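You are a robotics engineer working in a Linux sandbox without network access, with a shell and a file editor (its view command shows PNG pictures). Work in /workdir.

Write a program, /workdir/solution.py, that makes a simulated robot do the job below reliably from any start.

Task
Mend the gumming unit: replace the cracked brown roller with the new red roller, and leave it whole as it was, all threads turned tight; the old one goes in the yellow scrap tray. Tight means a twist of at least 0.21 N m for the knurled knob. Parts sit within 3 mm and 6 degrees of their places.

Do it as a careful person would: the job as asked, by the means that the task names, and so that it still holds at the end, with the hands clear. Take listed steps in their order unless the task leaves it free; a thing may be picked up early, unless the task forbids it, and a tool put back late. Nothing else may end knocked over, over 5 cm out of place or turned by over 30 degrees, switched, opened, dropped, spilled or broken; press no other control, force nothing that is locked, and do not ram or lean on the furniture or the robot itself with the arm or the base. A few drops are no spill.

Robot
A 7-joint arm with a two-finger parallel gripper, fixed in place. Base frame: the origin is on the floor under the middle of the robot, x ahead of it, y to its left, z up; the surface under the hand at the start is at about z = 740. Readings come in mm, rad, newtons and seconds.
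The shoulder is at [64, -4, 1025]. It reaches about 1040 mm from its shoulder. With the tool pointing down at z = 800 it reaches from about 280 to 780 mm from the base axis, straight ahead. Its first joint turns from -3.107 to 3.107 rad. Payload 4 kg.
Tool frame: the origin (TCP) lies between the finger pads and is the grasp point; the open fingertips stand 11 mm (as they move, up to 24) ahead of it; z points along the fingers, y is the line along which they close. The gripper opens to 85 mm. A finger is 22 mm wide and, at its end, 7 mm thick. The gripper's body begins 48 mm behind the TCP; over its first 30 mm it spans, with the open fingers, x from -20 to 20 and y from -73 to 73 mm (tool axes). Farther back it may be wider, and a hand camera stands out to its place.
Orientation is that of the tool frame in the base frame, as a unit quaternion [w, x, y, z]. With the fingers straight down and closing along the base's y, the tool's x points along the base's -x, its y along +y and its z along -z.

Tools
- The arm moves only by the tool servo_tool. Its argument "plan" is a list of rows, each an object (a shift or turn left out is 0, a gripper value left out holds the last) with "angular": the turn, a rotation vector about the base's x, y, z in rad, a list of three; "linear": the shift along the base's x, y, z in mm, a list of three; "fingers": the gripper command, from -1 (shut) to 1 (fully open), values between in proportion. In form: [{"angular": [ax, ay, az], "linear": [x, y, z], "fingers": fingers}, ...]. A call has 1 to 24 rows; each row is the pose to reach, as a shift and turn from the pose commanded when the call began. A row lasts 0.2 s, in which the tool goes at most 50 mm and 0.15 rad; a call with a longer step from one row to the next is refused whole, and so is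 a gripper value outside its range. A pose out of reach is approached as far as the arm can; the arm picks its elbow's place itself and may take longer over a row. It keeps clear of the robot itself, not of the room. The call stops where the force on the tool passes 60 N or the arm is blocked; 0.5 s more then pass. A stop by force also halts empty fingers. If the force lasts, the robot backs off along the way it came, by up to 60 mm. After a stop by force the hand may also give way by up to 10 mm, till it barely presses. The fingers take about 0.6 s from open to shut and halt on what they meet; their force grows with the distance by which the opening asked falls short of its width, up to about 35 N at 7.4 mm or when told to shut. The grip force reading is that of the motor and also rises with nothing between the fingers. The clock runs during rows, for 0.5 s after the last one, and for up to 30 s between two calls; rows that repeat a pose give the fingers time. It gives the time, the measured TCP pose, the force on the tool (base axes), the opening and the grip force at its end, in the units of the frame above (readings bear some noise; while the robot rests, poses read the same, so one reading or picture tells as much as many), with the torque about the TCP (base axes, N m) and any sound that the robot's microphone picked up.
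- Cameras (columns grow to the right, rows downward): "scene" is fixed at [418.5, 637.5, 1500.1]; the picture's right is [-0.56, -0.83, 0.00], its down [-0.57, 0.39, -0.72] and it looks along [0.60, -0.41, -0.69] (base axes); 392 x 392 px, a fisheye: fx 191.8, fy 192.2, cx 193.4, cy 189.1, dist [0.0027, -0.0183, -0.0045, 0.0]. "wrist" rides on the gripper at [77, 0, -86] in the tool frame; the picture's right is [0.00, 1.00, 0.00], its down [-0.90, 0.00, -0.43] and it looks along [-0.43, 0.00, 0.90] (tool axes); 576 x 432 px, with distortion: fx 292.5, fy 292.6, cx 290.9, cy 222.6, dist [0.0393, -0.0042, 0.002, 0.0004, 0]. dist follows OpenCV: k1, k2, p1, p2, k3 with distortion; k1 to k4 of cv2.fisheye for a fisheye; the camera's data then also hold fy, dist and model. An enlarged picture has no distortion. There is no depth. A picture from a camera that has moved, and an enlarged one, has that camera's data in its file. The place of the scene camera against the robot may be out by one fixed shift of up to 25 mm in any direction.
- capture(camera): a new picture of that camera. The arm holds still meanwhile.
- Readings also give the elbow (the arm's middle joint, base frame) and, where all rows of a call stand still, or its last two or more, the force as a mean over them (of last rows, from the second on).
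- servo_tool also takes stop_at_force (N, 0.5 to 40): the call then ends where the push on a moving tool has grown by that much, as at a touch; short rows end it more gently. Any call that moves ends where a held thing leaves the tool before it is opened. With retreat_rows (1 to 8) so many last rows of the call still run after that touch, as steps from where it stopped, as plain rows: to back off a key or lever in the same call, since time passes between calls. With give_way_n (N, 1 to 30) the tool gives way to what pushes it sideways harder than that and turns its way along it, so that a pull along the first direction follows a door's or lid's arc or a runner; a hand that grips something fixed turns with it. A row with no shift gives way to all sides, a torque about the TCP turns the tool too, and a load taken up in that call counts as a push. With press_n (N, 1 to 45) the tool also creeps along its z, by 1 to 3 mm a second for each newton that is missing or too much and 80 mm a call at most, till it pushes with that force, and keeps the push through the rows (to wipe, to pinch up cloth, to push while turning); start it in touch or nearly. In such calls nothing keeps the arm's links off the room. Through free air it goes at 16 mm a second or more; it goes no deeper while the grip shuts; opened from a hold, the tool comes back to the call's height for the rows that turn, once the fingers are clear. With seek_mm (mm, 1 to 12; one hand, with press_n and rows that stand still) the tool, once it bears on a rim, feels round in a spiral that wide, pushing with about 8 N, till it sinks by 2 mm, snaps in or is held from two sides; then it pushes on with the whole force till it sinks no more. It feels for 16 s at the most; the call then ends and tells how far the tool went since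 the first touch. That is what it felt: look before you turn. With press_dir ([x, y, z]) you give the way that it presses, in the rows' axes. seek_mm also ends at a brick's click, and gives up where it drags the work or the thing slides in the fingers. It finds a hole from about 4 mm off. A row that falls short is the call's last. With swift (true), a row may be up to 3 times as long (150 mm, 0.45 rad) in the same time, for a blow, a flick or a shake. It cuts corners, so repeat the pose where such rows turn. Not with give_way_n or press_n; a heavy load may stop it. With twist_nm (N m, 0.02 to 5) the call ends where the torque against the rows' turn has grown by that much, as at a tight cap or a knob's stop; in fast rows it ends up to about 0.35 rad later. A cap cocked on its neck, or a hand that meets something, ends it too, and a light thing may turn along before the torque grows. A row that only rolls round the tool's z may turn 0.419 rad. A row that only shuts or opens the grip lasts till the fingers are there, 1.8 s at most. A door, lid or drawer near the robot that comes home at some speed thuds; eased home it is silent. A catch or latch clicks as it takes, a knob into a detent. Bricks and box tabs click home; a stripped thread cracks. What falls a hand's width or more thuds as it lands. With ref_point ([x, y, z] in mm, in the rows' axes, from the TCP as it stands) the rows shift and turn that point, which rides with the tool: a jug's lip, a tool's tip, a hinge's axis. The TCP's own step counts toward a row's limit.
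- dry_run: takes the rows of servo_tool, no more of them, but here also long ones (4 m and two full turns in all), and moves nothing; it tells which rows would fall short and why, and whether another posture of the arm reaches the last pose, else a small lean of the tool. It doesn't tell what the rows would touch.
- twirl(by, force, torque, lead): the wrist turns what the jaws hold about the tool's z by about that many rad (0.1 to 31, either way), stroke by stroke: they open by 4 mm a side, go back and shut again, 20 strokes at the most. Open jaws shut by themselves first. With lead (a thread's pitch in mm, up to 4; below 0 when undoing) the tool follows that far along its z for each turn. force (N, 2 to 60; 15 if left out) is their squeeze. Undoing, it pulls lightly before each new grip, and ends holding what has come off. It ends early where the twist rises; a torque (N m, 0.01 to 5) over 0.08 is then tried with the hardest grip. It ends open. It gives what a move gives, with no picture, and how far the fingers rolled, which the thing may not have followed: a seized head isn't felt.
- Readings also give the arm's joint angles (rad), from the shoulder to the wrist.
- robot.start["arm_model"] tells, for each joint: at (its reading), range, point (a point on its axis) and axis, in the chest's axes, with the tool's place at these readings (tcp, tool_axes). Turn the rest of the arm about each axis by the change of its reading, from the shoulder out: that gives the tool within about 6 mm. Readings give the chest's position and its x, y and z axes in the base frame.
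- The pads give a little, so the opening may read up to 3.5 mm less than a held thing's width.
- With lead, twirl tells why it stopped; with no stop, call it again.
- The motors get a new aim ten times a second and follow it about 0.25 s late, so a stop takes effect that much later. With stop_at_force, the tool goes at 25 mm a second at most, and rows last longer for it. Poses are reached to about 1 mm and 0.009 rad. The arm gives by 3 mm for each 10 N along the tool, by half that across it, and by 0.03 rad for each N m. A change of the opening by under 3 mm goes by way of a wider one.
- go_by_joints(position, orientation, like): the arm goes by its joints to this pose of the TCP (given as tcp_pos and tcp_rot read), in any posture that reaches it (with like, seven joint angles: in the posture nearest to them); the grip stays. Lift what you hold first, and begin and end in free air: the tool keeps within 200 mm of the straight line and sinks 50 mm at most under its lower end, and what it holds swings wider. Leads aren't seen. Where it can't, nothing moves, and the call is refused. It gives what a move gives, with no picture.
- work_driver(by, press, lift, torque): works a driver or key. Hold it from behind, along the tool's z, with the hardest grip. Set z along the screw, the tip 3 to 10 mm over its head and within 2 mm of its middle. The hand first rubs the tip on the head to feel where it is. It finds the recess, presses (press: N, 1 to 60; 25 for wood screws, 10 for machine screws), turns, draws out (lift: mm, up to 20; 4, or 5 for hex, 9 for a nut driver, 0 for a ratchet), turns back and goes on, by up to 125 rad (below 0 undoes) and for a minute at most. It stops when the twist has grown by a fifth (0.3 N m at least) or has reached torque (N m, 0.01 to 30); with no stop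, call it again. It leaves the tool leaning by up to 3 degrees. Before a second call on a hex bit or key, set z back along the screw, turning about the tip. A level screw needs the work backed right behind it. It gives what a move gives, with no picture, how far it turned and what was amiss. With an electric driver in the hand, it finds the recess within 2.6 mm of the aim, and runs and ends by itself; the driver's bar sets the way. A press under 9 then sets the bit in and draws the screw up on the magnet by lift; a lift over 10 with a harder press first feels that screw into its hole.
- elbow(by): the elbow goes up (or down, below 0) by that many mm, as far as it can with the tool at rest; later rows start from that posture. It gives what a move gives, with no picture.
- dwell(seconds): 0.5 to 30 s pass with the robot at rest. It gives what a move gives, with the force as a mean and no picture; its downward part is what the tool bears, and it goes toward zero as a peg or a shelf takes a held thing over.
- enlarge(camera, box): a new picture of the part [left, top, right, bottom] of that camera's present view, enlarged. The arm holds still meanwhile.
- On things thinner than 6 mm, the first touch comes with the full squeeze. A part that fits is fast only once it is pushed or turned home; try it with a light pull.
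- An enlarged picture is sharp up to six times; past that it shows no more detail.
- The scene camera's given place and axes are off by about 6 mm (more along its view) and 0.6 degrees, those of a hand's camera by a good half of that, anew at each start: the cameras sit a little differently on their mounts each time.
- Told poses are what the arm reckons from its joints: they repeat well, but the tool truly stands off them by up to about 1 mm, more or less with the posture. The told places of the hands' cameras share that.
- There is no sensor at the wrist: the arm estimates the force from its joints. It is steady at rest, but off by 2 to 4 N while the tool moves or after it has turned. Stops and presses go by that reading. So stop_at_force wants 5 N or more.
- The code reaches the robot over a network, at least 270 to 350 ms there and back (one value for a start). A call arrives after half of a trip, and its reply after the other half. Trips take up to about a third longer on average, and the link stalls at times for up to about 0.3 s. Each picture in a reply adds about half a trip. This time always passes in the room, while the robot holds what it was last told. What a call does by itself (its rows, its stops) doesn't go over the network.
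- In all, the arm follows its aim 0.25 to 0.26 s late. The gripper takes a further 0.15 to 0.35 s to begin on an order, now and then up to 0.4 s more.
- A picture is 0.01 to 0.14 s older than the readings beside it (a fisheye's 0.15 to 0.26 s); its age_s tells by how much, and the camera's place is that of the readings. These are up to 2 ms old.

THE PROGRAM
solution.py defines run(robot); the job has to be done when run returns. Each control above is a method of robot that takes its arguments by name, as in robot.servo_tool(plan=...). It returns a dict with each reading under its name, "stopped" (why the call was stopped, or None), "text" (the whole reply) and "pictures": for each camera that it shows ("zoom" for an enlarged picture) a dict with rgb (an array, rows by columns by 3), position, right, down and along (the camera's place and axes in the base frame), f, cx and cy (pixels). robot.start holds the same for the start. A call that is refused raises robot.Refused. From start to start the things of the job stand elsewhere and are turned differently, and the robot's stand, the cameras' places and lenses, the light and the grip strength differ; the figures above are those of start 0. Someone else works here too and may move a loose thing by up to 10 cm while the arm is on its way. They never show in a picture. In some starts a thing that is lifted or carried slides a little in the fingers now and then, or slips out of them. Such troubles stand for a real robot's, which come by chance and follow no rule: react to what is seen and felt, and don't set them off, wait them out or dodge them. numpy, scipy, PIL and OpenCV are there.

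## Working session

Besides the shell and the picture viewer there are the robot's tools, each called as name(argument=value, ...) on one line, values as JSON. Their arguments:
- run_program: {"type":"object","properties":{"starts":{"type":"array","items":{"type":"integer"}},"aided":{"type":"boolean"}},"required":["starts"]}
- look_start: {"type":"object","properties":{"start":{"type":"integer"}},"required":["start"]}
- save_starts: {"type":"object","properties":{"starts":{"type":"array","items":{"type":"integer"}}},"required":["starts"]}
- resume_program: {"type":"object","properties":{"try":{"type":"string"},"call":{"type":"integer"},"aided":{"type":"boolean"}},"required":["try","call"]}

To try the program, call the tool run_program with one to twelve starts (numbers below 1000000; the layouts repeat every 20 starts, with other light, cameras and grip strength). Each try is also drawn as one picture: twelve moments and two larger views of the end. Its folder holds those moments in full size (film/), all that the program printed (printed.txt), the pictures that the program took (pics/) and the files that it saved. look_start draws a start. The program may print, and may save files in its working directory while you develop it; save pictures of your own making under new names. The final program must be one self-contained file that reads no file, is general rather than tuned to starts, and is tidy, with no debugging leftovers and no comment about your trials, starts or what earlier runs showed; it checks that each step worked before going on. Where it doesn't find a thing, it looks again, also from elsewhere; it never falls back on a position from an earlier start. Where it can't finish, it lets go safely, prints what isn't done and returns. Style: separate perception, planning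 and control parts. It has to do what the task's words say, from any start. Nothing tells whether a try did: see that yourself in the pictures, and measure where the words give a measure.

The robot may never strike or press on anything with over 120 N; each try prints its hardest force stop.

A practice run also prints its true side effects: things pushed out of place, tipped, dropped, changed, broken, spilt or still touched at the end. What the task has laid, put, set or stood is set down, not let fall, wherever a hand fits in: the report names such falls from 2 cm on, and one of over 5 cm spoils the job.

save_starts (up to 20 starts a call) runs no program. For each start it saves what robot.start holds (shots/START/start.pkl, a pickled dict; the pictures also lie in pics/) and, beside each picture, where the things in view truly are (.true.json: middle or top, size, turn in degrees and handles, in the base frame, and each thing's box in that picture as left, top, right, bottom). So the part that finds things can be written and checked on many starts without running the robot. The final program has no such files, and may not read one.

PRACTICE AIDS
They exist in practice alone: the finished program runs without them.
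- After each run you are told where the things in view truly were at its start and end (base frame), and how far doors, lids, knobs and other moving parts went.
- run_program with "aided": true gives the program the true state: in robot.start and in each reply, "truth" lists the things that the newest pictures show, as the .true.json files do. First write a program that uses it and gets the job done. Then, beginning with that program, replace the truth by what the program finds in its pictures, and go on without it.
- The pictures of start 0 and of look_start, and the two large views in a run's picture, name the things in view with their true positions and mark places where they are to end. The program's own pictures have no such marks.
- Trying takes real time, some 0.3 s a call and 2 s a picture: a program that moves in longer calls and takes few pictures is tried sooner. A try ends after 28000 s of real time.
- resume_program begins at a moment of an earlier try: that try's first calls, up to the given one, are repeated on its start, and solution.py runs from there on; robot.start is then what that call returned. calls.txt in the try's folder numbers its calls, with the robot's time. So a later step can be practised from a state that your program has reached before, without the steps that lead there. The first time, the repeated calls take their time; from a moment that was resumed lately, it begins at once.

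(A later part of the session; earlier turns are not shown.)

```bash
cd /workdir && ls && cat build.sh && wc -l src/* && cat src/p0*.py src/p1*.py
```

```text
__pycache__
build.sh
dev
pics
runs
shots
solution.py
src
start0
tab.py
#!/bin/sh
# ./build.sh            final file
# ./build.sh dev ['python settings']
cd /workdir; cat src/p[0-5]*.py > solution.py
if [ "$1" = dev ]; then cat dev/tail.py >> solution.py; echo "_DROP={}; _DROPROWS=40; _NOSCREW=False; _SEED=0; $2" >> solution.py; fi
python3 -m py_compile solution.py && wc -l solution.py
   15 src/p0_head.py
  381 src/p1_geometry.py
  353 src/p2_perception.py
  160 src/p3_planning.py
  280 src/p4_control.py
  371 src/p5_job.py
 1560 total
"""Mends the gumming unit: swaps the cracked brown roller for the red one and puts the unit together again.

The unit is a frame with two cheeks. The rollers lie one on the other in the cheeks' slots; on each cheek a keeper
bar sits over a pin and a stud, and a knurled knob on the stud holds it down. Every part is located by fitting the
edges of its shape to pictures of the wrist camera, is set down by feel, and is looked at again afterwards.
"""

from dataclasses import dataclass, field
from functools import partial

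import cv2
import numpy as np
from scipy import ndimage
from scipy.spatial.transform import Rotation


# ======================================================================================
# Geometry: poses, solids and the shapes of the parts (mm, rad)
# ======================================================================================

UP = np.array([0.0, 0.0, 1.0])


def turn(vector):
    return Rotation.from_rotvec(vector).as_matrix()


def turn_vector(matrix):
    return Rotation.from_matrix(matrix).as_rotvec()


def wrap(angle):
    return (angle + np.pi) % (2 * np.pi) - np.pi


class Pose:
    """A rigid placement: p is the origin, the columns of R are the axes."""

    def __init__(self, p=(0, 0, 0), R=None):
        self.p = np.array(p, float)
        self.R = np.eye(3) if R is None else np.array(R, float)

    @classmethod
    def level(cls, p, yaw=0.0):
        return cls(p, turn(UP * yaw))

    def __matmul__(self, other):
        return Pose(self(other.p), self.R @ other.R)

    def __call__(self, points):
        return np.asarray(points, float) @ self.R.T + self.p

    def local(self, points):
        return (np.asarray(points, float) - self.p) @ self.R

    def inverse(self):
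        return Pose(-self.p @ self.R, self.R.T)

    def shifted(self, shift):
        return Pose(self.p + shift, self.R)

    def raised(self, height):
        return self.shifted(UP * height)

    def at_height(self, z):
        return self.raised(z - self.p[2])

    def nudged(self, step):
        """Shifted and turned along its own axes by (x, y, z, about x, about y, about z)."""
        return self @ Pose(step[:3], turn(step[3:]))

    def turned(self, yaw):
        return Pose(self.p, turn(UP * yaw) @ self.R)

    def levelled(self):
        return Pose.level(self.p, self.yaw)

    @property
    def tilt(self):
        return np.arccos(np.clip(self.R[2, 2], -1, 1))

    @property
    def yaw(self):
        return np.arctan2(-self.R[0, 1], self.R[1, 1])


class Box:
    """A block along the axes of its part."""

    def __init__(self, corner, opposite):
        self.lo, self.hi = np.minimum(corner, opposite).astype(float), np.maximum(corner, opposite).astype(float)

    def distance(self, points):
        return np.linalg.norm(np.maximum(0, np.maximum(self.lo - points, points - self.hi)), axis=1)

    def edges(self, eye, step):
        """Points along the edges, each with the direction of its edge."""
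        points, directions = [], []
        corners = np.array(np.meshgrid(*zip(self.lo, self.hi))).reshape(3, -1).T
        for axis, direction in enumerate(np.eye(3)):
            length = self.hi[axis] - self.lo[axis]
            count = int(length / step)
            for corner in corners:
                if corner[axis] == self.lo[axis] and count:
                    points.append(corner + np.outer((np.arange(count) + 0.5) * length / count, direction))
                    directions.append(np.tile(direction, (count, 1)))
        return np.vstack(points), np.vstack(directions)

    def hides(self, eye, points):
        rays = points - eye + 1e-9
        a, b = (self.lo + 0.1 - eye) / rays, (self.hi - 0.1 - eye) / rays
        return np.maximum(np.minimum(a, b).max(1), 0) < np.minimum(np.maximum(a, b).min(1), 1)


class Rod:
    """A cylinder along one axis of its part. One of no length is a ring drawn on a face."""

    def __init__(self, axis, start, end, radius, centre=(0, 0, 0)):
        self.axis = np.eye(3)[axis]
        self.across = np.delete(np.eye(3), axis, 0)
        self.start, self.end = sorted((start, end))
        self.radius, self.centre = radius, np.array(centre, float)

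    def distance(self, points):
        along = (points - self.centre) @ self.axis
        out = np.linalg.norm((points - self.centre) @ self.across.T, axis=1) - self.radius
        return np.hypot(np.maximum(out, 0), np.maximum(0, np.maximum(self.start - along, along - self.end)))

    def edges(self, eye, step):
        """Points along the rims and along the two sides as seen from the eye."""
        angles = np.linspace(0, 2 * np.pi, max(12, int(2 * np.pi * self.radius / step)), endpoint=False)
        spokes = np.c_[np.cos(angles), np.sin(angles)] @ self.across
        points = [self.centre + self.axis * at + self.radius * spokes for at in {self.start, self.end}]
        directions = [np.cross(self.axis, spokes)] * len(points)
        sight = self.across @ (eye - self.centre)
        count = int((self.end - self.start) / step)
        if count and np.hypot(*sight) > self.radius:
            along = self.start + (np.arange(count) + 0.5) * (self.end - self.start) / count
            for side in (-1, 1):
                angle = np.arctan2(sight[1], sight[0]) + side * np.arccos(self.radius / np.hypot(*sight))
                spoke = np.array([np.cos(angle), np.sin(angle)]) @ self.across
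                points.append(self.centre + self.radius * spoke + np.outer(along, self.axis))
                directions.append(np.tile(self.axis, (count, 1)))
        return np.vstack(points), np.vstack(directions)

    def hides(self, eye, points):
        if self.end - self.start < 0.3:
            return np.zeros(len(points), bool)
        origin, rays = eye - self.centre, points - eye + 1e-9
        ends = (np.array([[self.start + 0.1], [self.end - 0.1]]) - origin @ self.axis) / (rays @ self.axis)
        o, r = self.across @ origin, rays @ self.across.T
        a, b = (r * r).sum(1), r @ o
        half = np.sqrt(np.maximum(b * b - a * (o @ o - (self.radius - 0.1) ** 2), 0))
        return np.maximum(np.maximum(ends.min(0), (-b - half) / a), 0) < \
            np.minimum(np.minimum(ends.max(0), (-b + half) / a), 1)


@dataclass
class Body:
    """Solids at a pose."""
    solids: list
    pose: Pose

    def hides(self, eye, points):
        eye, points = self.pose.local(eye), self.pose.local(points)
        return np.any([solid.hides(eye, points) for solid in self.solids], axis=0)

    def distance(self, points):
        points = self.pose.local(points)
        return np.min([solid.distance(points) for solid in self.solids], axis=0)

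    def edges(self, eye, step):
        found = [solid.edges(self.pose.local(eye), step) for solid in self.solids]
        return self.pose(np.vstack([f[0] for f in found])), np.vstack([f[1] for f in found]) @ self.pose.R.T

    def wire(self):
        """Points that outline the body."""
        return self.edges(self.pose.p + 1000 * UP, 4.0)[0]


def placed(bodies, pose):
    return [Body(body.solids, pose @ body.pose) for body in bodies]


SIDES = (1, -1)
BENCH_Z = 740.0

# The frame's origin is on the bench under its middle: x runs from the studs to the pins, y along the rollers.
CHEEK_Y, CHEEK_TOP, KEEPER_TOP, STUD_X, STUD_TOP, PIN_TOP = 105.0, 86.0, 100.0, -27.0, 111.0, 96.0
FRAME = [Box((-57.2, -134.7, 0), (57.2, 134.7, 9))]
for side in SIDES:
    y = side * CHEEK_Y
    FRAME += [Box((side * 57.2, -134.7, 0), (side * 59.8, 134.7, 19.7)), Box((-11.8, y - 7, 9), (11.8, y + 7, 27)),
              Box((-40, y - 7, 9), (-11.8, y + 7, CHEEK_TOP)), Box((11.8, y - 7, 9), (40, y + 7, CHEEK_TOP))]
    for x, top in ((STUD_X, STUD_TOP), (-STUD_X, PIN_TOP)):
        FRAME += [Rod(2, CHEEK_TOP, top - 1, 3, (x, y, 0)), Rod(2, top, top, 2, (x, y, 0))]

# Keeper, knob and tray have their origin in the middle of their underside, a roller in the middle of its axis.
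KEEPER = [Box((-40, -7.85, 0), (40, 7.85, 14))] + \
    [Rod(2, z, z, r, (side * STUD_X, 0, 0)) for side in SIDES for z, r in ((0, 4.2), (0.8, 3.4), (13.2, 3.4), (14, 4.2))]
KNOB = [Rod(2, 0, 6, 8), Rod(2, 7, 17, 14)] + [Rod(2, z, z, r) for z, r in ((0, 4.3), (6, 13), (18, 13), (18, 4.3))]
THREAD_PITCH, THREAD_LENGTH = 1.0, 6.0
ROLLER_RADIUS = 18.0
ROLLER = [Rod(0, -89, 89, ROLLER_RADIUS), Rod(0, -90, 90, 17)] + \
    [Rod(0, side * a, side * b, r) for side in SIDES for a, b, r in ((90, 95.9, 13), (99.5, 111, 11.2))]
TRAY_FLOOR, TRAY_INSIDE = 4.0, (134, 47, 32)
TRAY = [Box((-125, side * 47, 0), (125, side * 50, 30)) for side in SIDES] + \
    [Box((side * 132, -40, 0), (side * 135, 40, 30)) for side in SIDES]

# The hand, in the tool's axes.
CAMERA_MOUNT = Pose((77, 0, -86), turn((0, -0.4445, 0)) @ turn((0, 0, np.pi / 2)))
WRIST_BACK = 309.5


def fingertip(opening):
    """How far the fingertips stand ahead of the TCP."""
    return np.sqrt(57.5 ** 2 - (opening / 2 - 5.5) ** 2) - 33


def fingers(opening):
    gap, tip = opening / 2, fingertip(opening)
    blocks = ((11, 0, 7.5, 0, 38), (13.5, 4, 15, 15, 45), (14, 4, 25, 36, 60), (14, 10, 32, 44, 70))
    return [Box((-half, side * (gap + inner), tip - near), (half, side * (gap + outer), tip - far))
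            for side in SIDES for half, inner, outer, near, far in blocks]


def hand(opening):
    return fingers(opening) + [Box((-20, -72, -85), (20, 72, -48)), Rod(2, -WRIST_BACK, -78, 45),
                               Box((45, -30, -115), (95, 30, -76))]


def stance(heading, pitch=0.0, roll=0.0):
    """Tool axes with the fingers down and the camera toward heading; pitch raises the camera."""
    return turn(UP * heading) @ turn((0, -pitch, 0)) @ turn((roll + np.pi, 0, 0))


def heading_of(R):
    return np.arctan2(R[1, 0], R[0, 0])


@dataclass(eq=False)
class Grasp:
    pose: Pose                      # of the tool, in the thing's axes
    width: float                    # between the pads
    opening: float                  # of the fingers as they pass the thing
    cost: float = 0.0               # how much worse it is than the best
    tilt: Pose = field(default_factory=Pose)    # the thing's axes as it will be set down, in its present ones
    tips_to: "Kind" = None          # the way up that it then has, if that is another

    @property
    def after(self):
        """The tool's pose in the axes of the thing as it is set down."""
        return self.tilt.inverse() @ self.pose


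@dataclass(eq=False)
class Kind:
    """A shape that lies one way up. Its axes are level when it rests on the bench."""
    solids: list
    lie: Pose = field(default_factory=Pose)     # of the solids in these axes
    rest: float = 0.0               # height of the origin over the surface that it lies on
    turns: tuple = (0, np.pi)       # turns about the vertical after which it looks the same
    doubt: tuple = ()               # how far off a pose from an earlier look may be, along and about its axes
    scope: tuple = ()               # how far off a first sighting may be
    trials: tuple = (0,)            # turns from a first sighting that are worth a try
    swing: float = 0.0              # how far it may have turned where it is not found in its place
    patch: tuple = ()               # limits of length and width of its patch of colour, seen from above
    entry: float = 0.0              # height of its origin in the frame at which it can first touch on the way in
    grasps: tuple = ()              # for carrying it as it lies
    tips: tuple = ()                # for tipping it a quarter turn toward upright

    def at(self, pose):
        return Body(self.solids, pose @ self.lie)


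def top_grasps(height, headings, width, x=0.0):
    return tuple(Grasp(Pose((x, 0, height), stance(heading)), width, width + 14) for heading in headings)


def roller_grasps(along, pitch, cost=0.0):
    """With the fingertips 12 mm past the axis."""
    poses = (Pose(turn(UP * heading) @ (along, 0, 0), stance(heading, pitch)) for heading in (0, np.pi))
    return tuple(Grasp(pose.nudged((0, 0, -11.5, 0, 0, 0)), 36, 54, cost) for pose in poses)


def tipping_grasps(kind, tips_to, point, width, opening):
    """The hand leans toward the thing's x as it takes it, and the other way as it sets it down."""
    poses = [Pose(point, stance(heading, pitch)).nudged((0, 0, 4.5 - fingertip(width), 0, 0, 0))
             for heading, pitch in ((np.pi, 0.96), (0, 0.96 - np.pi / 2))]
    turned = [Pose().turned(yaw) for yaw in kind.turns]
    return tuple(Grasp(way @ pose, width, opening, 0.3 * rank, way @ kind.lie @ tips_to.lie.inverse(), tips_to)
                 for way in turned for rank, pose in enumerate(poses))


ALL_ROUND = tuple(np.arange(8) * np.pi / 4)
ALONG, ACROSS = (0, np.pi), (np.pi / 2, -np.pi / 2)
QUARTER_OVER = turn((0, np.pi / 2, 0))

FRAME_KIND = Kind(FRAME, doubt=(5, 5, 1, 0, 0, 0.03), swing=0.6)
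TRAY_KIND = Kind(TRAY, doubt=(3, 8, 1, 0, 0, 0.04), patch=((230, 330), (80, 140)))
ROLLER_KIND = Kind(ROLLER, rest=ROLLER_RADIUS, doubt=(8, 8, 4, 0, 0, 0.04), scope=(10, 8, 12, 0, 0.12, 0.04),
                   patch=((130, 235), (22, 60)), entry=CHEEK_TOP + 14,
                   grasps=roller_grasps(8, 0.3) + roller_grasps(8, 0.45, 0.3))
END_GRASPS = sum((roller_grasps(side * along, 0.3, along / 10) for along in (40, 60, 78, 88) for side in SIDES), ())
KEEPER_KIND = Kind(KEEPER, doubt=(5, 5, 0.7, 0, 0, 0.06), scope=(5, 5, 8, 0.1, 0.2, 0.08), swing=np.pi / 2,
                   entry=STUD_TOP, grasps=top_grasps(32, ALONG, 16))
KEEPER_ON_SIDE = Kind(KEEPER, lie=Pose((-7, 0, 7.85), QUARTER_OVER @ turn(UP * np.pi / 2)), trials=(np.pi / 2,),
                      doubt=KEEPER_KIND.doubt, scope=(5, 5, 8, 0.2, 0.1, 0.08), grasps=top_grasps(30, ACROSS, 14))
KNOB_KIND = Kind(KNOB, turns=ALL_ROUND, doubt=(5, 5, 0.7, 0, 0, 0), scope=(6, 6, 6, 0.05, 0.05, 0),
                 entry=STUD_TOP, grasps=top_grasps(27.5, ALL_ROUND, 28))
KNOB_ON_SIDE = Kind(KNOB, lie=Pose((-12, 0, 13.6), QUARTER_OVER), turns=(0,), trials=np.arange(12) * np.pi / 6,
                    doubt=(5, 5, 0.7, 0, 0, 0.15), scope=(6, 6, 6, 0, 0.05, 0.25),
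                    grasps=top_grasps(27.5, ALONG, 28) + top_grasps(27.5, ACROSS, 18, x=-3))
KNOB_INVERTED = Kind(KNOB, lie=Pose((0, 0, 18), QUARTER_OVER @ QUARTER_OVER), turns=ALL_ROUND,
                     doubt=KNOB_KIND.doubt, scope=KNOB_KIND.scope, grasps=top_grasps(26.5, ALL_ROUND, 28))
KEEPER_ON_SIDE.tips = tipping_grasps(KEEPER_ON_SIDE, KEEPER_KIND, (4.5, 0, 13), 80, 85)
KNOB_ON_SIDE.tips = tipping_grasps(KNOB_ON_SIDE, KNOB_KIND, (0.5, 0, 13.6), 28, 42)
KNOB_INVERTED.tips = tipping_grasps(KNOB_INVERTED, KNOB_ON_SIDE, (0, 0, 13.2), 28, 42)


class Thing:
    def __init__(self, name, kinds, colour=None, seat=None):
        self.name, self.colour = name, colour
        self.kinds = kinds          # the ways up that it can lie, the right one first
        self.kind = kinds[0]
        self.seat = seat            # where it belongs in the frame
        self.place = seat           # where it is in the frame, while it is there
        self.pose = None            # where it was last known to be, while it is not
        self.spot = None            # the place on the bench that is kept free for it
        self.missed = []            # the grasps that have failed where it lies now

    @property
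    def upright(self):
        return self.kind is self.kinds[0]


class Scene:
    """What is known of the things of the job."""

    def __init__(self):
        lower, upper = (Pose.level((0, 0, z), np.pi / 2) for z in (38, 74))
        self.frame, self.tray = Thing("frame", [FRAME_KIND]), Thing("scrap tray", [TRAY_KIND], "yellow")
        self.old = Thing("brown roller", [ROLLER_KIND], "brown", lower)
        self.new = Thing("red roller", [ROLLER_KIND], "red", lower)
        self.upper = Thing("blue roller", [ROLLER_KIND], "blue", upper)
        self.new.place = None
        self.keepers, self.knobs = [], []
        for name, y in (("left", CHEEK_Y), ("right", -CHEEK_Y)):
            self.keepers.append(Thing(f"{name} keeper", [KEEPER_KIND, KEEPER_ON_SIDE], "grey", Pose((0, y, CHEEK_TOP))))
            self.knobs.append(Thing(f"{name} knob", [KNOB_KIND, KNOB_ON_SIDE, KNOB_INVERTED], "grey",
                                    Pose((STUD_X, y, KEEPER_TOP))))
        self.parts = [self.old, self.new, self.upper, *self.keepers, *self.knobs]
        self.bench = BENCH_Z
        self.held, self.grasp = None, None      # the part in the hand, and how it was taken
        self.grip = None                        # its pose in the tool's axes
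        self.lost = None                        # a part that has fallen and has not been found yet

    def pose_of(self, thing):
        return self.frame.pose @ thing.place if thing.place and self.frame.pose else thing.pose

    def put(self, part, pose):
        """Notes where a part was found, in its seat or elsewhere."""
        places = (self.frame.pose.inverse() @ pose.turned(yaw) for yaw in part.kind.turns)
        place = min(places, key=lambda place: abs(wrap(place.yaw - part.seat.yaw)))
        off = part.seat.inverse() @ place
        seated = part.upright and np.hypot(*off.p[:2]) < 5 and -4 < off.p[2] < part.kind.entry - part.seat.p[2] + 2 \
            and (part.kind is KNOB_KIND or abs(off.yaw) < 0.1)
        part.pose, part.place = pose, place if seated else None
        if seated and part.kind is KNOB_KIND:
            part.place = Pose(place.p)

    def in_tray(self, part):
        ends = self.tray.pose.local(self.pose_of(part)([(-111, 0, 0), (111, 0, 0)] if part.kind is ROLLER_KIND else [0, 0, 0]))
        return bool((np.abs(ends) < TRAY_INSIDE).all())

    def lies_free(self, part):
        """Whether the part lies on the bench, well clear of the unit and the tray."""
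        if part is self.held or part.place or self.in_tray(part) or part.pose.p[2] > self.bench + part.kind.rest + 4:
            return False
        outline = part.kind.at(part.pose).wire()
        return all(thing.kind.at(thing.pose).distance(outline).min() > 20 for thing in (self.frame, self.tray))

    def model(self, thing):
        """The thing's bodies in its own axes; the frame comes with the parts that are in it."""
        inside = [part for part in self.parts if part.place and thing is self.frame]
        return [thing.kind.at(Pose())] + [part.kind.at(part.place) for part in inside]

    def others(self, thing):
        """The bodies that stand apart from the thing, as far as it is known where."""
        return [other.kind.at(self.pose_of(other)) for other in (self.frame, self.tray, *self.parts)
                if other not in (thing, self.held, self.lost) and self.pose_of(other)
                and not (other.place and thing is self.frame)]

    def screens(self, thing, view):
        """The bodies that can hide the thing."""
        return self.others(thing) + ([self.held.kind.at(view.tool @ self.grip)] if self.held else [])
```

```bash
cd /workdir && cat src/p2*.py
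```

```text
# ======================================================================================
# Perception: coarse finding by colour, then fitting the parts' edges to the pictures
# ======================================================================================

PICTURE_SIZE = np.array([576, 432])

# Limits of hue (degrees) and the least saturation.
COLOURS = {"red": (-14, 14, 0.24), "brown": (10, 38, 0.24), "yellow": (36, 66, 0.5), "blue": (178, 236, 0.28)}
FAIR_SUPPORT, GOOD_SUPPORT = 0.48, 0.62
PLAY = np.array([4, 1, 3, 0, 0.06, 0.01])       # how far a part may shift and tip in the fingers, in the tool's axes


def camera_pose(picture):
    u, _, vt = np.linalg.svd(np.array([picture["right"], picture["down"], picture["along"]]).T)
    return Pose(picture["position"], u @ vt)


def has_colour(rgb, colour):
    hue, saturation, value = np.moveaxis(cv2.cvtColor(rgb / 255, cv2.COLOR_RGB2HSV), 2, 0)
    if colour == "grey":
        return saturation * value < 0.14
    first, last, least = COLOURS[colour]
    return ((hue - first) % 360 < last - first) & (saturation > least) & (value > 0.12)


class View:
    """An undistorted wrist picture, with the poses of camera and tool and the fingers' opening."""

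    def __init__(self, picture, camera, tool, opening):
        self.camera, self.tool, self.opening = camera, tool, opening
        self.focal, self.centre = picture["f"], np.array([picture["cx"], picture["cy"]])
        self.rgb = cv2.GaussianBlur(np.asarray(picture["rgb"], np.float32), (0, 0), 1.0)
        self.size = np.array(self.rgb.shape[1::-1])

    def project(self, points, camera=None):
        local = (camera or self.camera).local(points)
        return self.centre + self.focal * local[..., :2] / np.maximum(local[..., 2:], 1.0)

    def level_point(self, z, below_axis=0.0):
        """Where the line of sight, or one that much lower in the picture, meets a level plane."""
        ray = self.camera.R @ (0, below_axis, 1)
        return self.camera.p + ray * (z - self.camera.p[2]) / ray[2]

    def along_sight(self, pose, z):
        """The pose, moved along its line of sight to that height."""
        ray = pose.p - self.camera.p
        return pose.shifted(ray * (z - pose.p[2]) / ray[2])

    def sample(self, pixels):
        x, y = np.moveaxis(pixels.astype(np.float32), -1, 0)
        return cv2.remap(self.rgb, x, y, cv2.INTER_LINEAR, borderMode=cv2.BORDER_REPLICATE)

    def shows(self, points, screens=()):
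        """Which points are in the picture, and hidden neither by the fingers nor by the screens."""
        pixels = self.project(points)
        shown = ((pixels > 3) & (pixels < self.size - 4)).all(axis=1) & (self.camera.local(points)[:, 2] > 20)
        for body in [Body(fingers(self.opening), self.tool), *screens]:
            shown[shown] = ~body.hides(self.camera.p, points[shown])
        return shown


class TopView:
    """A picture laid flat on a level plane, so that sizes can be read from it."""

    CELL, HALF = 2.0, 520.0

    def __init__(self, view, z, screens=()):
        self.origin, self.z = view.level_point(z)[:2] - self.HALF, z
        steps = np.arange(0, 2 * self.HALF, self.CELL)
        grid = np.dstack([*np.meshgrid(self.origin[0] + steps, self.origin[1] + steps), np.full((len(steps),) * 2, z)])
        self.rgb = view.sample(view.project(grid))
        coarse = grid[1::2, 1::2]
        shown = view.shows(coarse.reshape(-1, 3), screens).reshape(coarse.shape[:2])
        self.shown = ndimage.binary_erosion(np.kron(shown, np.ones((2, 2), bool)), iterations=2)

    def patches(self, colour, length, width):
        """Level poses (x along the long side) of the patches of a colour whose size is within the limits."""
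        mask = has_colour(self.rgb, colour) & self.shown
        mask = ndimage.binary_opening(ndimage.binary_closing(mask, iterations=2), iterations=2)
        contours, _ = cv2.findContours(mask.astype(np.uint8), cv2.RETR_EXTERNAL, cv2.CHAIN_APPROX_NONE)
        found = []
        for contour in contours:
            middle, sides, angle = cv2.minAreaRect(contour)
            long, short = (max(sides) + 1) * self.CELL, (min(sides) + 1) * self.CELL
            if length[0] <= long <= length[1] and width[0] <= short <= width[1]:
                yaw = np.radians(angle + (90 if sides[1] > sides[0] else 0))
                found.append(Pose.level([*(self.origin + np.array(middle) * self.CELL), self.z], yaw))
        return found

    def bare_bench(self):
        r, g, b = np.moveaxis(self.rgb, 2, 0)
        green = self.shown & (g > 1.04 * r) & (g > b)
        bench = np.median(self.rgb[green if green.sum() > 500 else self.shown], axis=0)
        relative = (self.rgb + 1) / (bench + 1)
        level = relative.mean(axis=2)
        bare = (np.abs(np.log(relative / level[..., None])).max(axis=2) < 0.065) & (level > 0.5) & (level < 1.7)
        glare = (g > 245) & (g > r - 3) & (bench[1] > 200)
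        return ndimage.binary_closing(bare | glare) & self.shown

    def room_map(self):
        """A function that tells for points how far the bench round them is seen to be bare."""
        room = ndimage.distance_transform_edt(self.bare_bench()) * self.CELL

        def room_at(points):
            index = np.clip(np.round((points[..., :2] - self.origin) / self.CELL).astype(int), 0, len(room) - 1)
            return room[index[..., 1], index[..., 0]]
        return room_at


class EdgeSamples:
    """The visible edge points of some bodies in one view, and the picture's edges near each of them."""

    STEP = 0.5

    def __init__(self, view, bodies, screens, limit=900):
        self.view = view
        eye = view.camera.p
        depth = np.clip(np.linalg.norm(bodies[0].pose.p - eye), 90, None)
        found = [body.edges(eye, np.clip(7 * depth / view.focal, 1.0, 2.9)) for body in bodies]
        points, directions = (np.vstack(column) for column in zip(*found))
        sight = (eye - points) / np.linalg.norm(eye - points, axis=1, keepdims=True)
        keep = np.flatnonzero(view.shows(points + 1.2 * sight, [*bodies, *screens]))
        keep = keep[np.linspace(0, len(keep) - 1, min(limit, len(keep))).astype(int)]
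        self.points, self.pixels = points[keep], view.project(points[keep])
        along = view.project(self.points + 0.1 * directions[keep]) - self.pixels
        self.along = along / (np.linalg.norm(along, axis=1, keepdims=True) + 1e-9)
        self.normals = self.along[:, ::-1] * (-1, 1)
        self.scale = view.focal / np.median(view.camera.local(self.points)[:, 2]) if len(keep) else 1.0

    def slopes(self, pivot):
        """Pixels across each edge per unit of the body's six freedoms and of the camera's six."""
        columns = []
        sizes = np.tile([0.1] * 3 + [1e-3] * 3, 2)
        for step in np.diag(sizes):
            moved = self.view.project(pivot.nudged(step[:6])(pivot.local(self.points)), self.view.camera.nudged(step[6:]))
            columns.append(((moved - self.pixels) * self.normals).sum(axis=1))
        return np.array(columns).T / sizes

    def peaks(self, reach):
        """Offsets across each edge within reach pixels, and how clear an edge the picture has there (0 to 1)."""
        offsets = np.arange(-np.ceil(reach) - 1, np.ceil(reach) + 1.1, self.STEP)
        across = self.pixels[:, None] + offsets[:, None] * self.normals[:, None]
        profile = np.mean([self.view.sample(across + slide * self.along[:, None]) for slide in (-2, 0, 2)], axis=0)
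        slope = np.linalg.norm(profile[:, 2:] - profile[:, :-2], axis=2)
        before, here, after = slope[:, :-2], slope[:, 1:-1], slope[:, 2:]
        fine = 0.5 * self.STEP * (after - before) / np.maximum(2 * here - before - after, 1e-6)
        is_peak = (here > before) & (here >= after)
        return offsets[2:-2] + fine * is_peak, is_peak * np.clip((here - 2.5) / 6, 0, 1)

    def nearest(self, reach):
        offsets, clarity = self.peaks(reach)
        merit = clarity * np.exp(-2 * (offsets / reach) ** 2)
        best = np.arange(len(merit)), merit.argmax(axis=1)
        return offsets[best], clarity[best]

    def support(self):
        """The share of the points that lie on an edge in the picture. Each direction counts alike, glare not at all."""
        if len(self.points) < 25:
            return 0.0
        offsets, clarity = self.nearest(3)
        on_edge = (clarity > 0.15) & (np.abs(offsets) < max(1.2, 0.3 * self.scale))
        telling = on_edge | (self.view.sample(self.pixels[None])[0].min(axis=1) < 245)
        weights = telling / np.maximum(((self.normals @ self.normals.T) ** 8).mean(axis=1), 0.15)
        return float(np.average(on_edge, weights=weights)) if telling.sum() >= 25 else 0.0


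@dataclass
class Fit:
    pose: Pose
    support: float
    mount_shift: Pose


def fit_edges(views, model, guess, spread, screens=(), mount_spread=(0,) * 6):
    """The pose near the guess at which the model (bodies placed about that pose) matches the views best.

    spread tells how far off the guess may be, along and about its own axes; 0 holds a freedom fixed.
    With mount_spread, the camera's place on the hand is corrected too.
    """
    spread = np.r_[spread, mount_spread].astype(float)
    cameras = [view.camera for view in views]

    def sample(x):
        pose = guess.nudged((x * spread)[:6])
        for view, camera in zip(views, cameras):
            view.camera = camera.nudged((x * spread)[6:])
        found = [EdgeSamples(view, placed(model, pose), screens) for view in views]
        return pose, [(edges, edges.slopes(pose) * spread) for edges in found if len(edges.points) >= 25]

    def doubt(samples):
        return max(np.percentile(np.linalg.norm(slopes, axis=1), 80) / edges.scale for edges, slopes in samples)

    def best_trials(samples, width):
        trials = np.random.default_rng(0).uniform(-1, 1, (1500, 12)) * (spread > 0)
        trials[0], trials[1:300] = 0, trials[1:300] / 3
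        score = np.zeros(len(trials))
        for edges, slopes in samples:
            _, clarity = edges.peaks(1.5 * width * edges.scale + 2)
            blur = max(1.0, width * edges.scale / 8) / edges.STEP
            near = np.minimum(ndimage.gaussian_filter1d(clarity, blur, axis=1) * blur * 2.5, 1)
            index = np.round(trials @ slopes.T / edges.STEP).astype(int) + near.shape[1] // 2
            score += near[np.arange(len(near)), np.clip(index, 0, near.shape[1] - 1)].mean(axis=1)
        chosen = []
        for trial in trials[np.argsort(-score)[:60]]:
            if all(np.abs(trial - other).max() > 0.5 for other in chosen):
                chosen.append(trial)
        return chosen[:3]

    def refine(x, width):
        for reach in np.geomspace(max(width / 2.5, 0.8), 0.6, 5):
            _, samples = sample(x)
            if not samples:
                return x, 0.0
            rows = []
            for edges, slopes in samples:
                pixels = max(2.0, reach * edges.scale)
                offsets, clarity = edges.nearest(pixels)
                noise = (0.4 + 0.1 * edges.scale) * np.sqrt(max(1, len(offsets) / 100))
                rows.append(np.c_[slopes, offsets, clarity / noise ** 2, np.full(len(offsets), pixels / 3)])
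            rows = np.vstack(rows)
            slopes, (offsets, weight, tolerance) = rows[:, :12], rows[:, 12:].T
            step = np.zeros(12)
            for _ in range(6):
                weighted = slopes.T * (weight / (1 + ((offsets - slopes @ step) / tolerance) ** 2))
                step = np.linalg.solve(weighted @ slopes + np.eye(12), weighted @ offsets - x)
            x = x + step
        return x, np.mean([edges.support() for edges, _ in sample(x)[1]] or 0.0)

    best, support = np.zeros(12), 0.0
    _, first = sample(best)
    if first:
        width = doubt(first)
        best, support = max((refine(trial, width) for trial in best_trials(first, width)), key=lambda r: r[1])
    for view, camera in zip(views, cameras):
        view.camera = camera
    return Fit(guess.nudged((best * spread)[:6]), support, Pose().nudged((best * spread)[6:]))


def scan_edges(view, model, guess, reach, swing, step=3.5):
    """The level poses, within reach and swing of the guess, at which most of the model's edges meet an edge."""
    angles = np.arange(8) * np.pi / 8
    dx, dy = (cv2.Sobel(view.rgb, cv2.CV_32F, *order) / 8 for order in ((1, 0), (0, 1)))
    slopes = np.array([np.linalg.norm(dx * np.cos(angle) + dy * np.sin(angle), axis=2) for angle in angles])
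    cell = int(step * view.focal / np.linalg.norm(guess.p - view.camera.p)) | 1
    clarity = ndimage.maximum_filter(np.clip((slopes - np.roll(slopes, 4, axis=0) - 2) / 8, 0, 1), (1, cell, cell))
    clarity = clarity - 0.7 * ndimage.uniform_filter(clarity, (1, 6 * cell, 6 * cell))
    steps = np.arange(-reach, reach, step)
    shifts = np.dstack([*np.meshgrid(steps, steps), np.zeros((len(steps),) * 2)])
    extent = np.linalg.norm(model[0].wire()[:, :2], axis=1).max()
    yaws = np.linspace(-swing, swing, 1 + int(2 * swing * extent / step))
    scores = np.zeros((len(yaws), len(steps), len(steps)))
    for score, yaw in zip(scores, yaws):
        edges = EdgeSamples(view, placed(model, guess.turned(yaw)), (), limit=140)
        if len(edges.points) >= 25:
            bins = np.round(np.arctan2(edges.normals[:, 1], edges.normals[:, 0]) * 8 / np.pi).astype(int) % 8
            pixels = np.round(view.project(edges.points + shifts[:, :, None])).astype(int)
            inside = ((pixels >= 0) & (pixels < view.size)).all(axis=-1)
            score[:] = (clarity[bins, pixels[..., 1] * inside, pixels[..., 0] * inside] * inside).mean(axis=-1)
    best = scores.max(axis=0)
    tops = np.argwhere((best == ndimage.maximum_filter(best, 5)) & (best > 0.1))
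    tops = sorted(map(tuple, tops), key=lambda top: -best[top])[:12]
    return [guess.turned(yaws[scores[:, row, column].argmax()]).shifted(shifts[row, column]) for row, column in tops]


def colour_share(view, body, colour, screens):
    """How much of the middle of the body's picture has that colour."""
    wire = body.wire()
    points = wire.mean(axis=0) + 0.65 * (wire - wire.mean(axis=0))
    points = points[view.shows(points, screens)]
    return has_colour(view.sample(view.project(points)[None]), colour).mean() if len(points) else 0.0


def measure(views, scene, thing, guess, spread, kind=None, least=FAIR_SUPPORT):
    """The fit of a thing near the guess, or None where the pictures do not bear it out."""
    model, screens = [kind.at(Pose())] if kind else scene.model(thing), scene.screens(thing, views[0])
    fit = fit_edges(views, model, guess, spread, screens)
    body = placed(model, fit.pose)[0]
    coloured = not thing.colour or max(colour_share(view, body, thing.colour, screens) for view in views) > 0.4
    return fit if fit.support >= least and coloured else None


def measure_grip(view, scene):
    """The held part's pose in the tool's axes, or None where the picture does not tell."""
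    for play in (PLAY, 3.5 * PLAY * (1, 0.3, 1, 0, 1, 1)):
        fit = fit_edges([view], [scene.held.kind.at(scene.grip)], view.tool, play)
        if fit.support >= 0.7:
            return view.tool.inverse() @ fit.pose @ scene.grip
    return None


def spot_unit(view, scene):
    """The pose of the whole unit, by its blue roller and by the side that its knobs are on; a list of one or none."""
    def knob_support(frame):
        knobs = [knob.kind.at(frame @ knob.seat) for knob in scene.knobs]
        return EdgeSamples(view, knobs, placed(scene.model(scene.frame), frame)).support()

    seat = scene.upper.seat
    patches = TopView(view, scene.bench + seat.p[2]).patches(scene.upper.colour, *ROLLER_KIND.patch)
    guesses = [patch.turned(yaw) @ seat.inverse() for patch in patches for yaw in ALONG]
    fits = [measure([view], scene, scene.frame, guess, (14, 14, 5, 0, 0, 0.06)) for guess in guesses]
    return sorted((fit.pose for fit in fits if fit), key=knob_support)[-1:]


def first_guesses(view, scene, thing):
    """Rough poses of a thing in a wide view, each with how far off it may be."""
    kind, guesses = thing.kinds[0], []
    if kind is TRAY_KIND:
        for patch in TopView(view, scene.bench + 22).patches(thing.colour, *kind.patch):
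            guesses.append((patch.at_height(scene.bench), (14, 14, 3, 0, 0, 0.05)))
    elif kind is ROLLER_KIND:
        for patch in TopView(view, scene.bench + 40).patches(thing.colour, *kind.patch):
            guesses += [(view.along_sight(patch, scene.bench + z), (20, 12, 10, 0, 0, 0.06)) for z in (22, 48, 76, 106)]
        if thing is scene.old:
            guesses += [(scene.tray.pose @ Pose((0, y, TRAY_FLOOR + kind.rest)), (20, 14, 3, 0, 0, 0.1)) for y in (-22, 0, 22)]
    else:
        middle = Pose.level(view.level_point(scene.bench, -0.15), thing.pose.yaw)
        model = scene.model(thing) if thing is scene.frame else [kind.at(Pose())]
        twins = [scene.pose_of(part).p for part in scene.parts if part.kinds == thing.kinds and part is not thing]
        for pose in scan_edges(view, model, middle, 180, kind.swing):
            if all(np.linalg.norm(pose.p - twin) > 12 for twin in twins):
                guesses.append((pose, (4, 4, 2, 0, 0, 0.06 * (kind.swing > 0))))
    if thing.seat and kind is not ROLLER_KIND:
        for height in np.arange(0, kind.entry - thing.seat.p[2] + 4, 7):
            guesses.append(((scene.frame.pose @ thing.seat).raised(height), (2, 2, 4, 0, 0.1, 0)))
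    return guesses


def sightings(view, scene, thing):
    """The poses at which a wide view seems to show a thing, the likeliest first."""
    if thing is scene.frame and thing.pose is None:
        return spot_unit(view, scene)
    kind = None if thing is scene.frame else thing.kinds[0]
    fits = [measure([view], scene, thing, *guess, kind) for guess in first_guesses(view, scene, thing)]
    poses = []
    for fit in sorted((fit for fit in fits if fit), key=lambda fit: -fit.support):
        if all(np.linalg.norm((fit.pose.p - pose.p)[:2]) > 20 for pose in poses):
            reversed_ = thing.pose and abs(wrap(fit.pose.yaw - thing.pose.yaw)) > np.pi / 2
            poses.append(fit.pose.turned(np.pi) if reversed_ else fit.pose)
    return poses


def identify(views, scene, part, sighting):
    """Which way up a sighted part lies and its pose, from views of two sides; None if it is not that part."""
    found = []
    for kind in part.kinds:
        floor = scene.bench + kind.rest
        for yaw in kind.trials:
            guess = sighting.levelled().turned(yaw).at_height(max(sighting.p[2], floor + 3))
            fit = measure(views, scene, part, guess, kind.scope, kind, GOOD_SUPPORT)
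            if fit and fit.pose.p[2] > floor - 3:
                found.append((fit.support, kind, fit.pose if fit.pose.tilt > 0.05 else fit.pose.levelled()))
    return max(found, key=lambda entry: entry[0])[1:] if found else None
```

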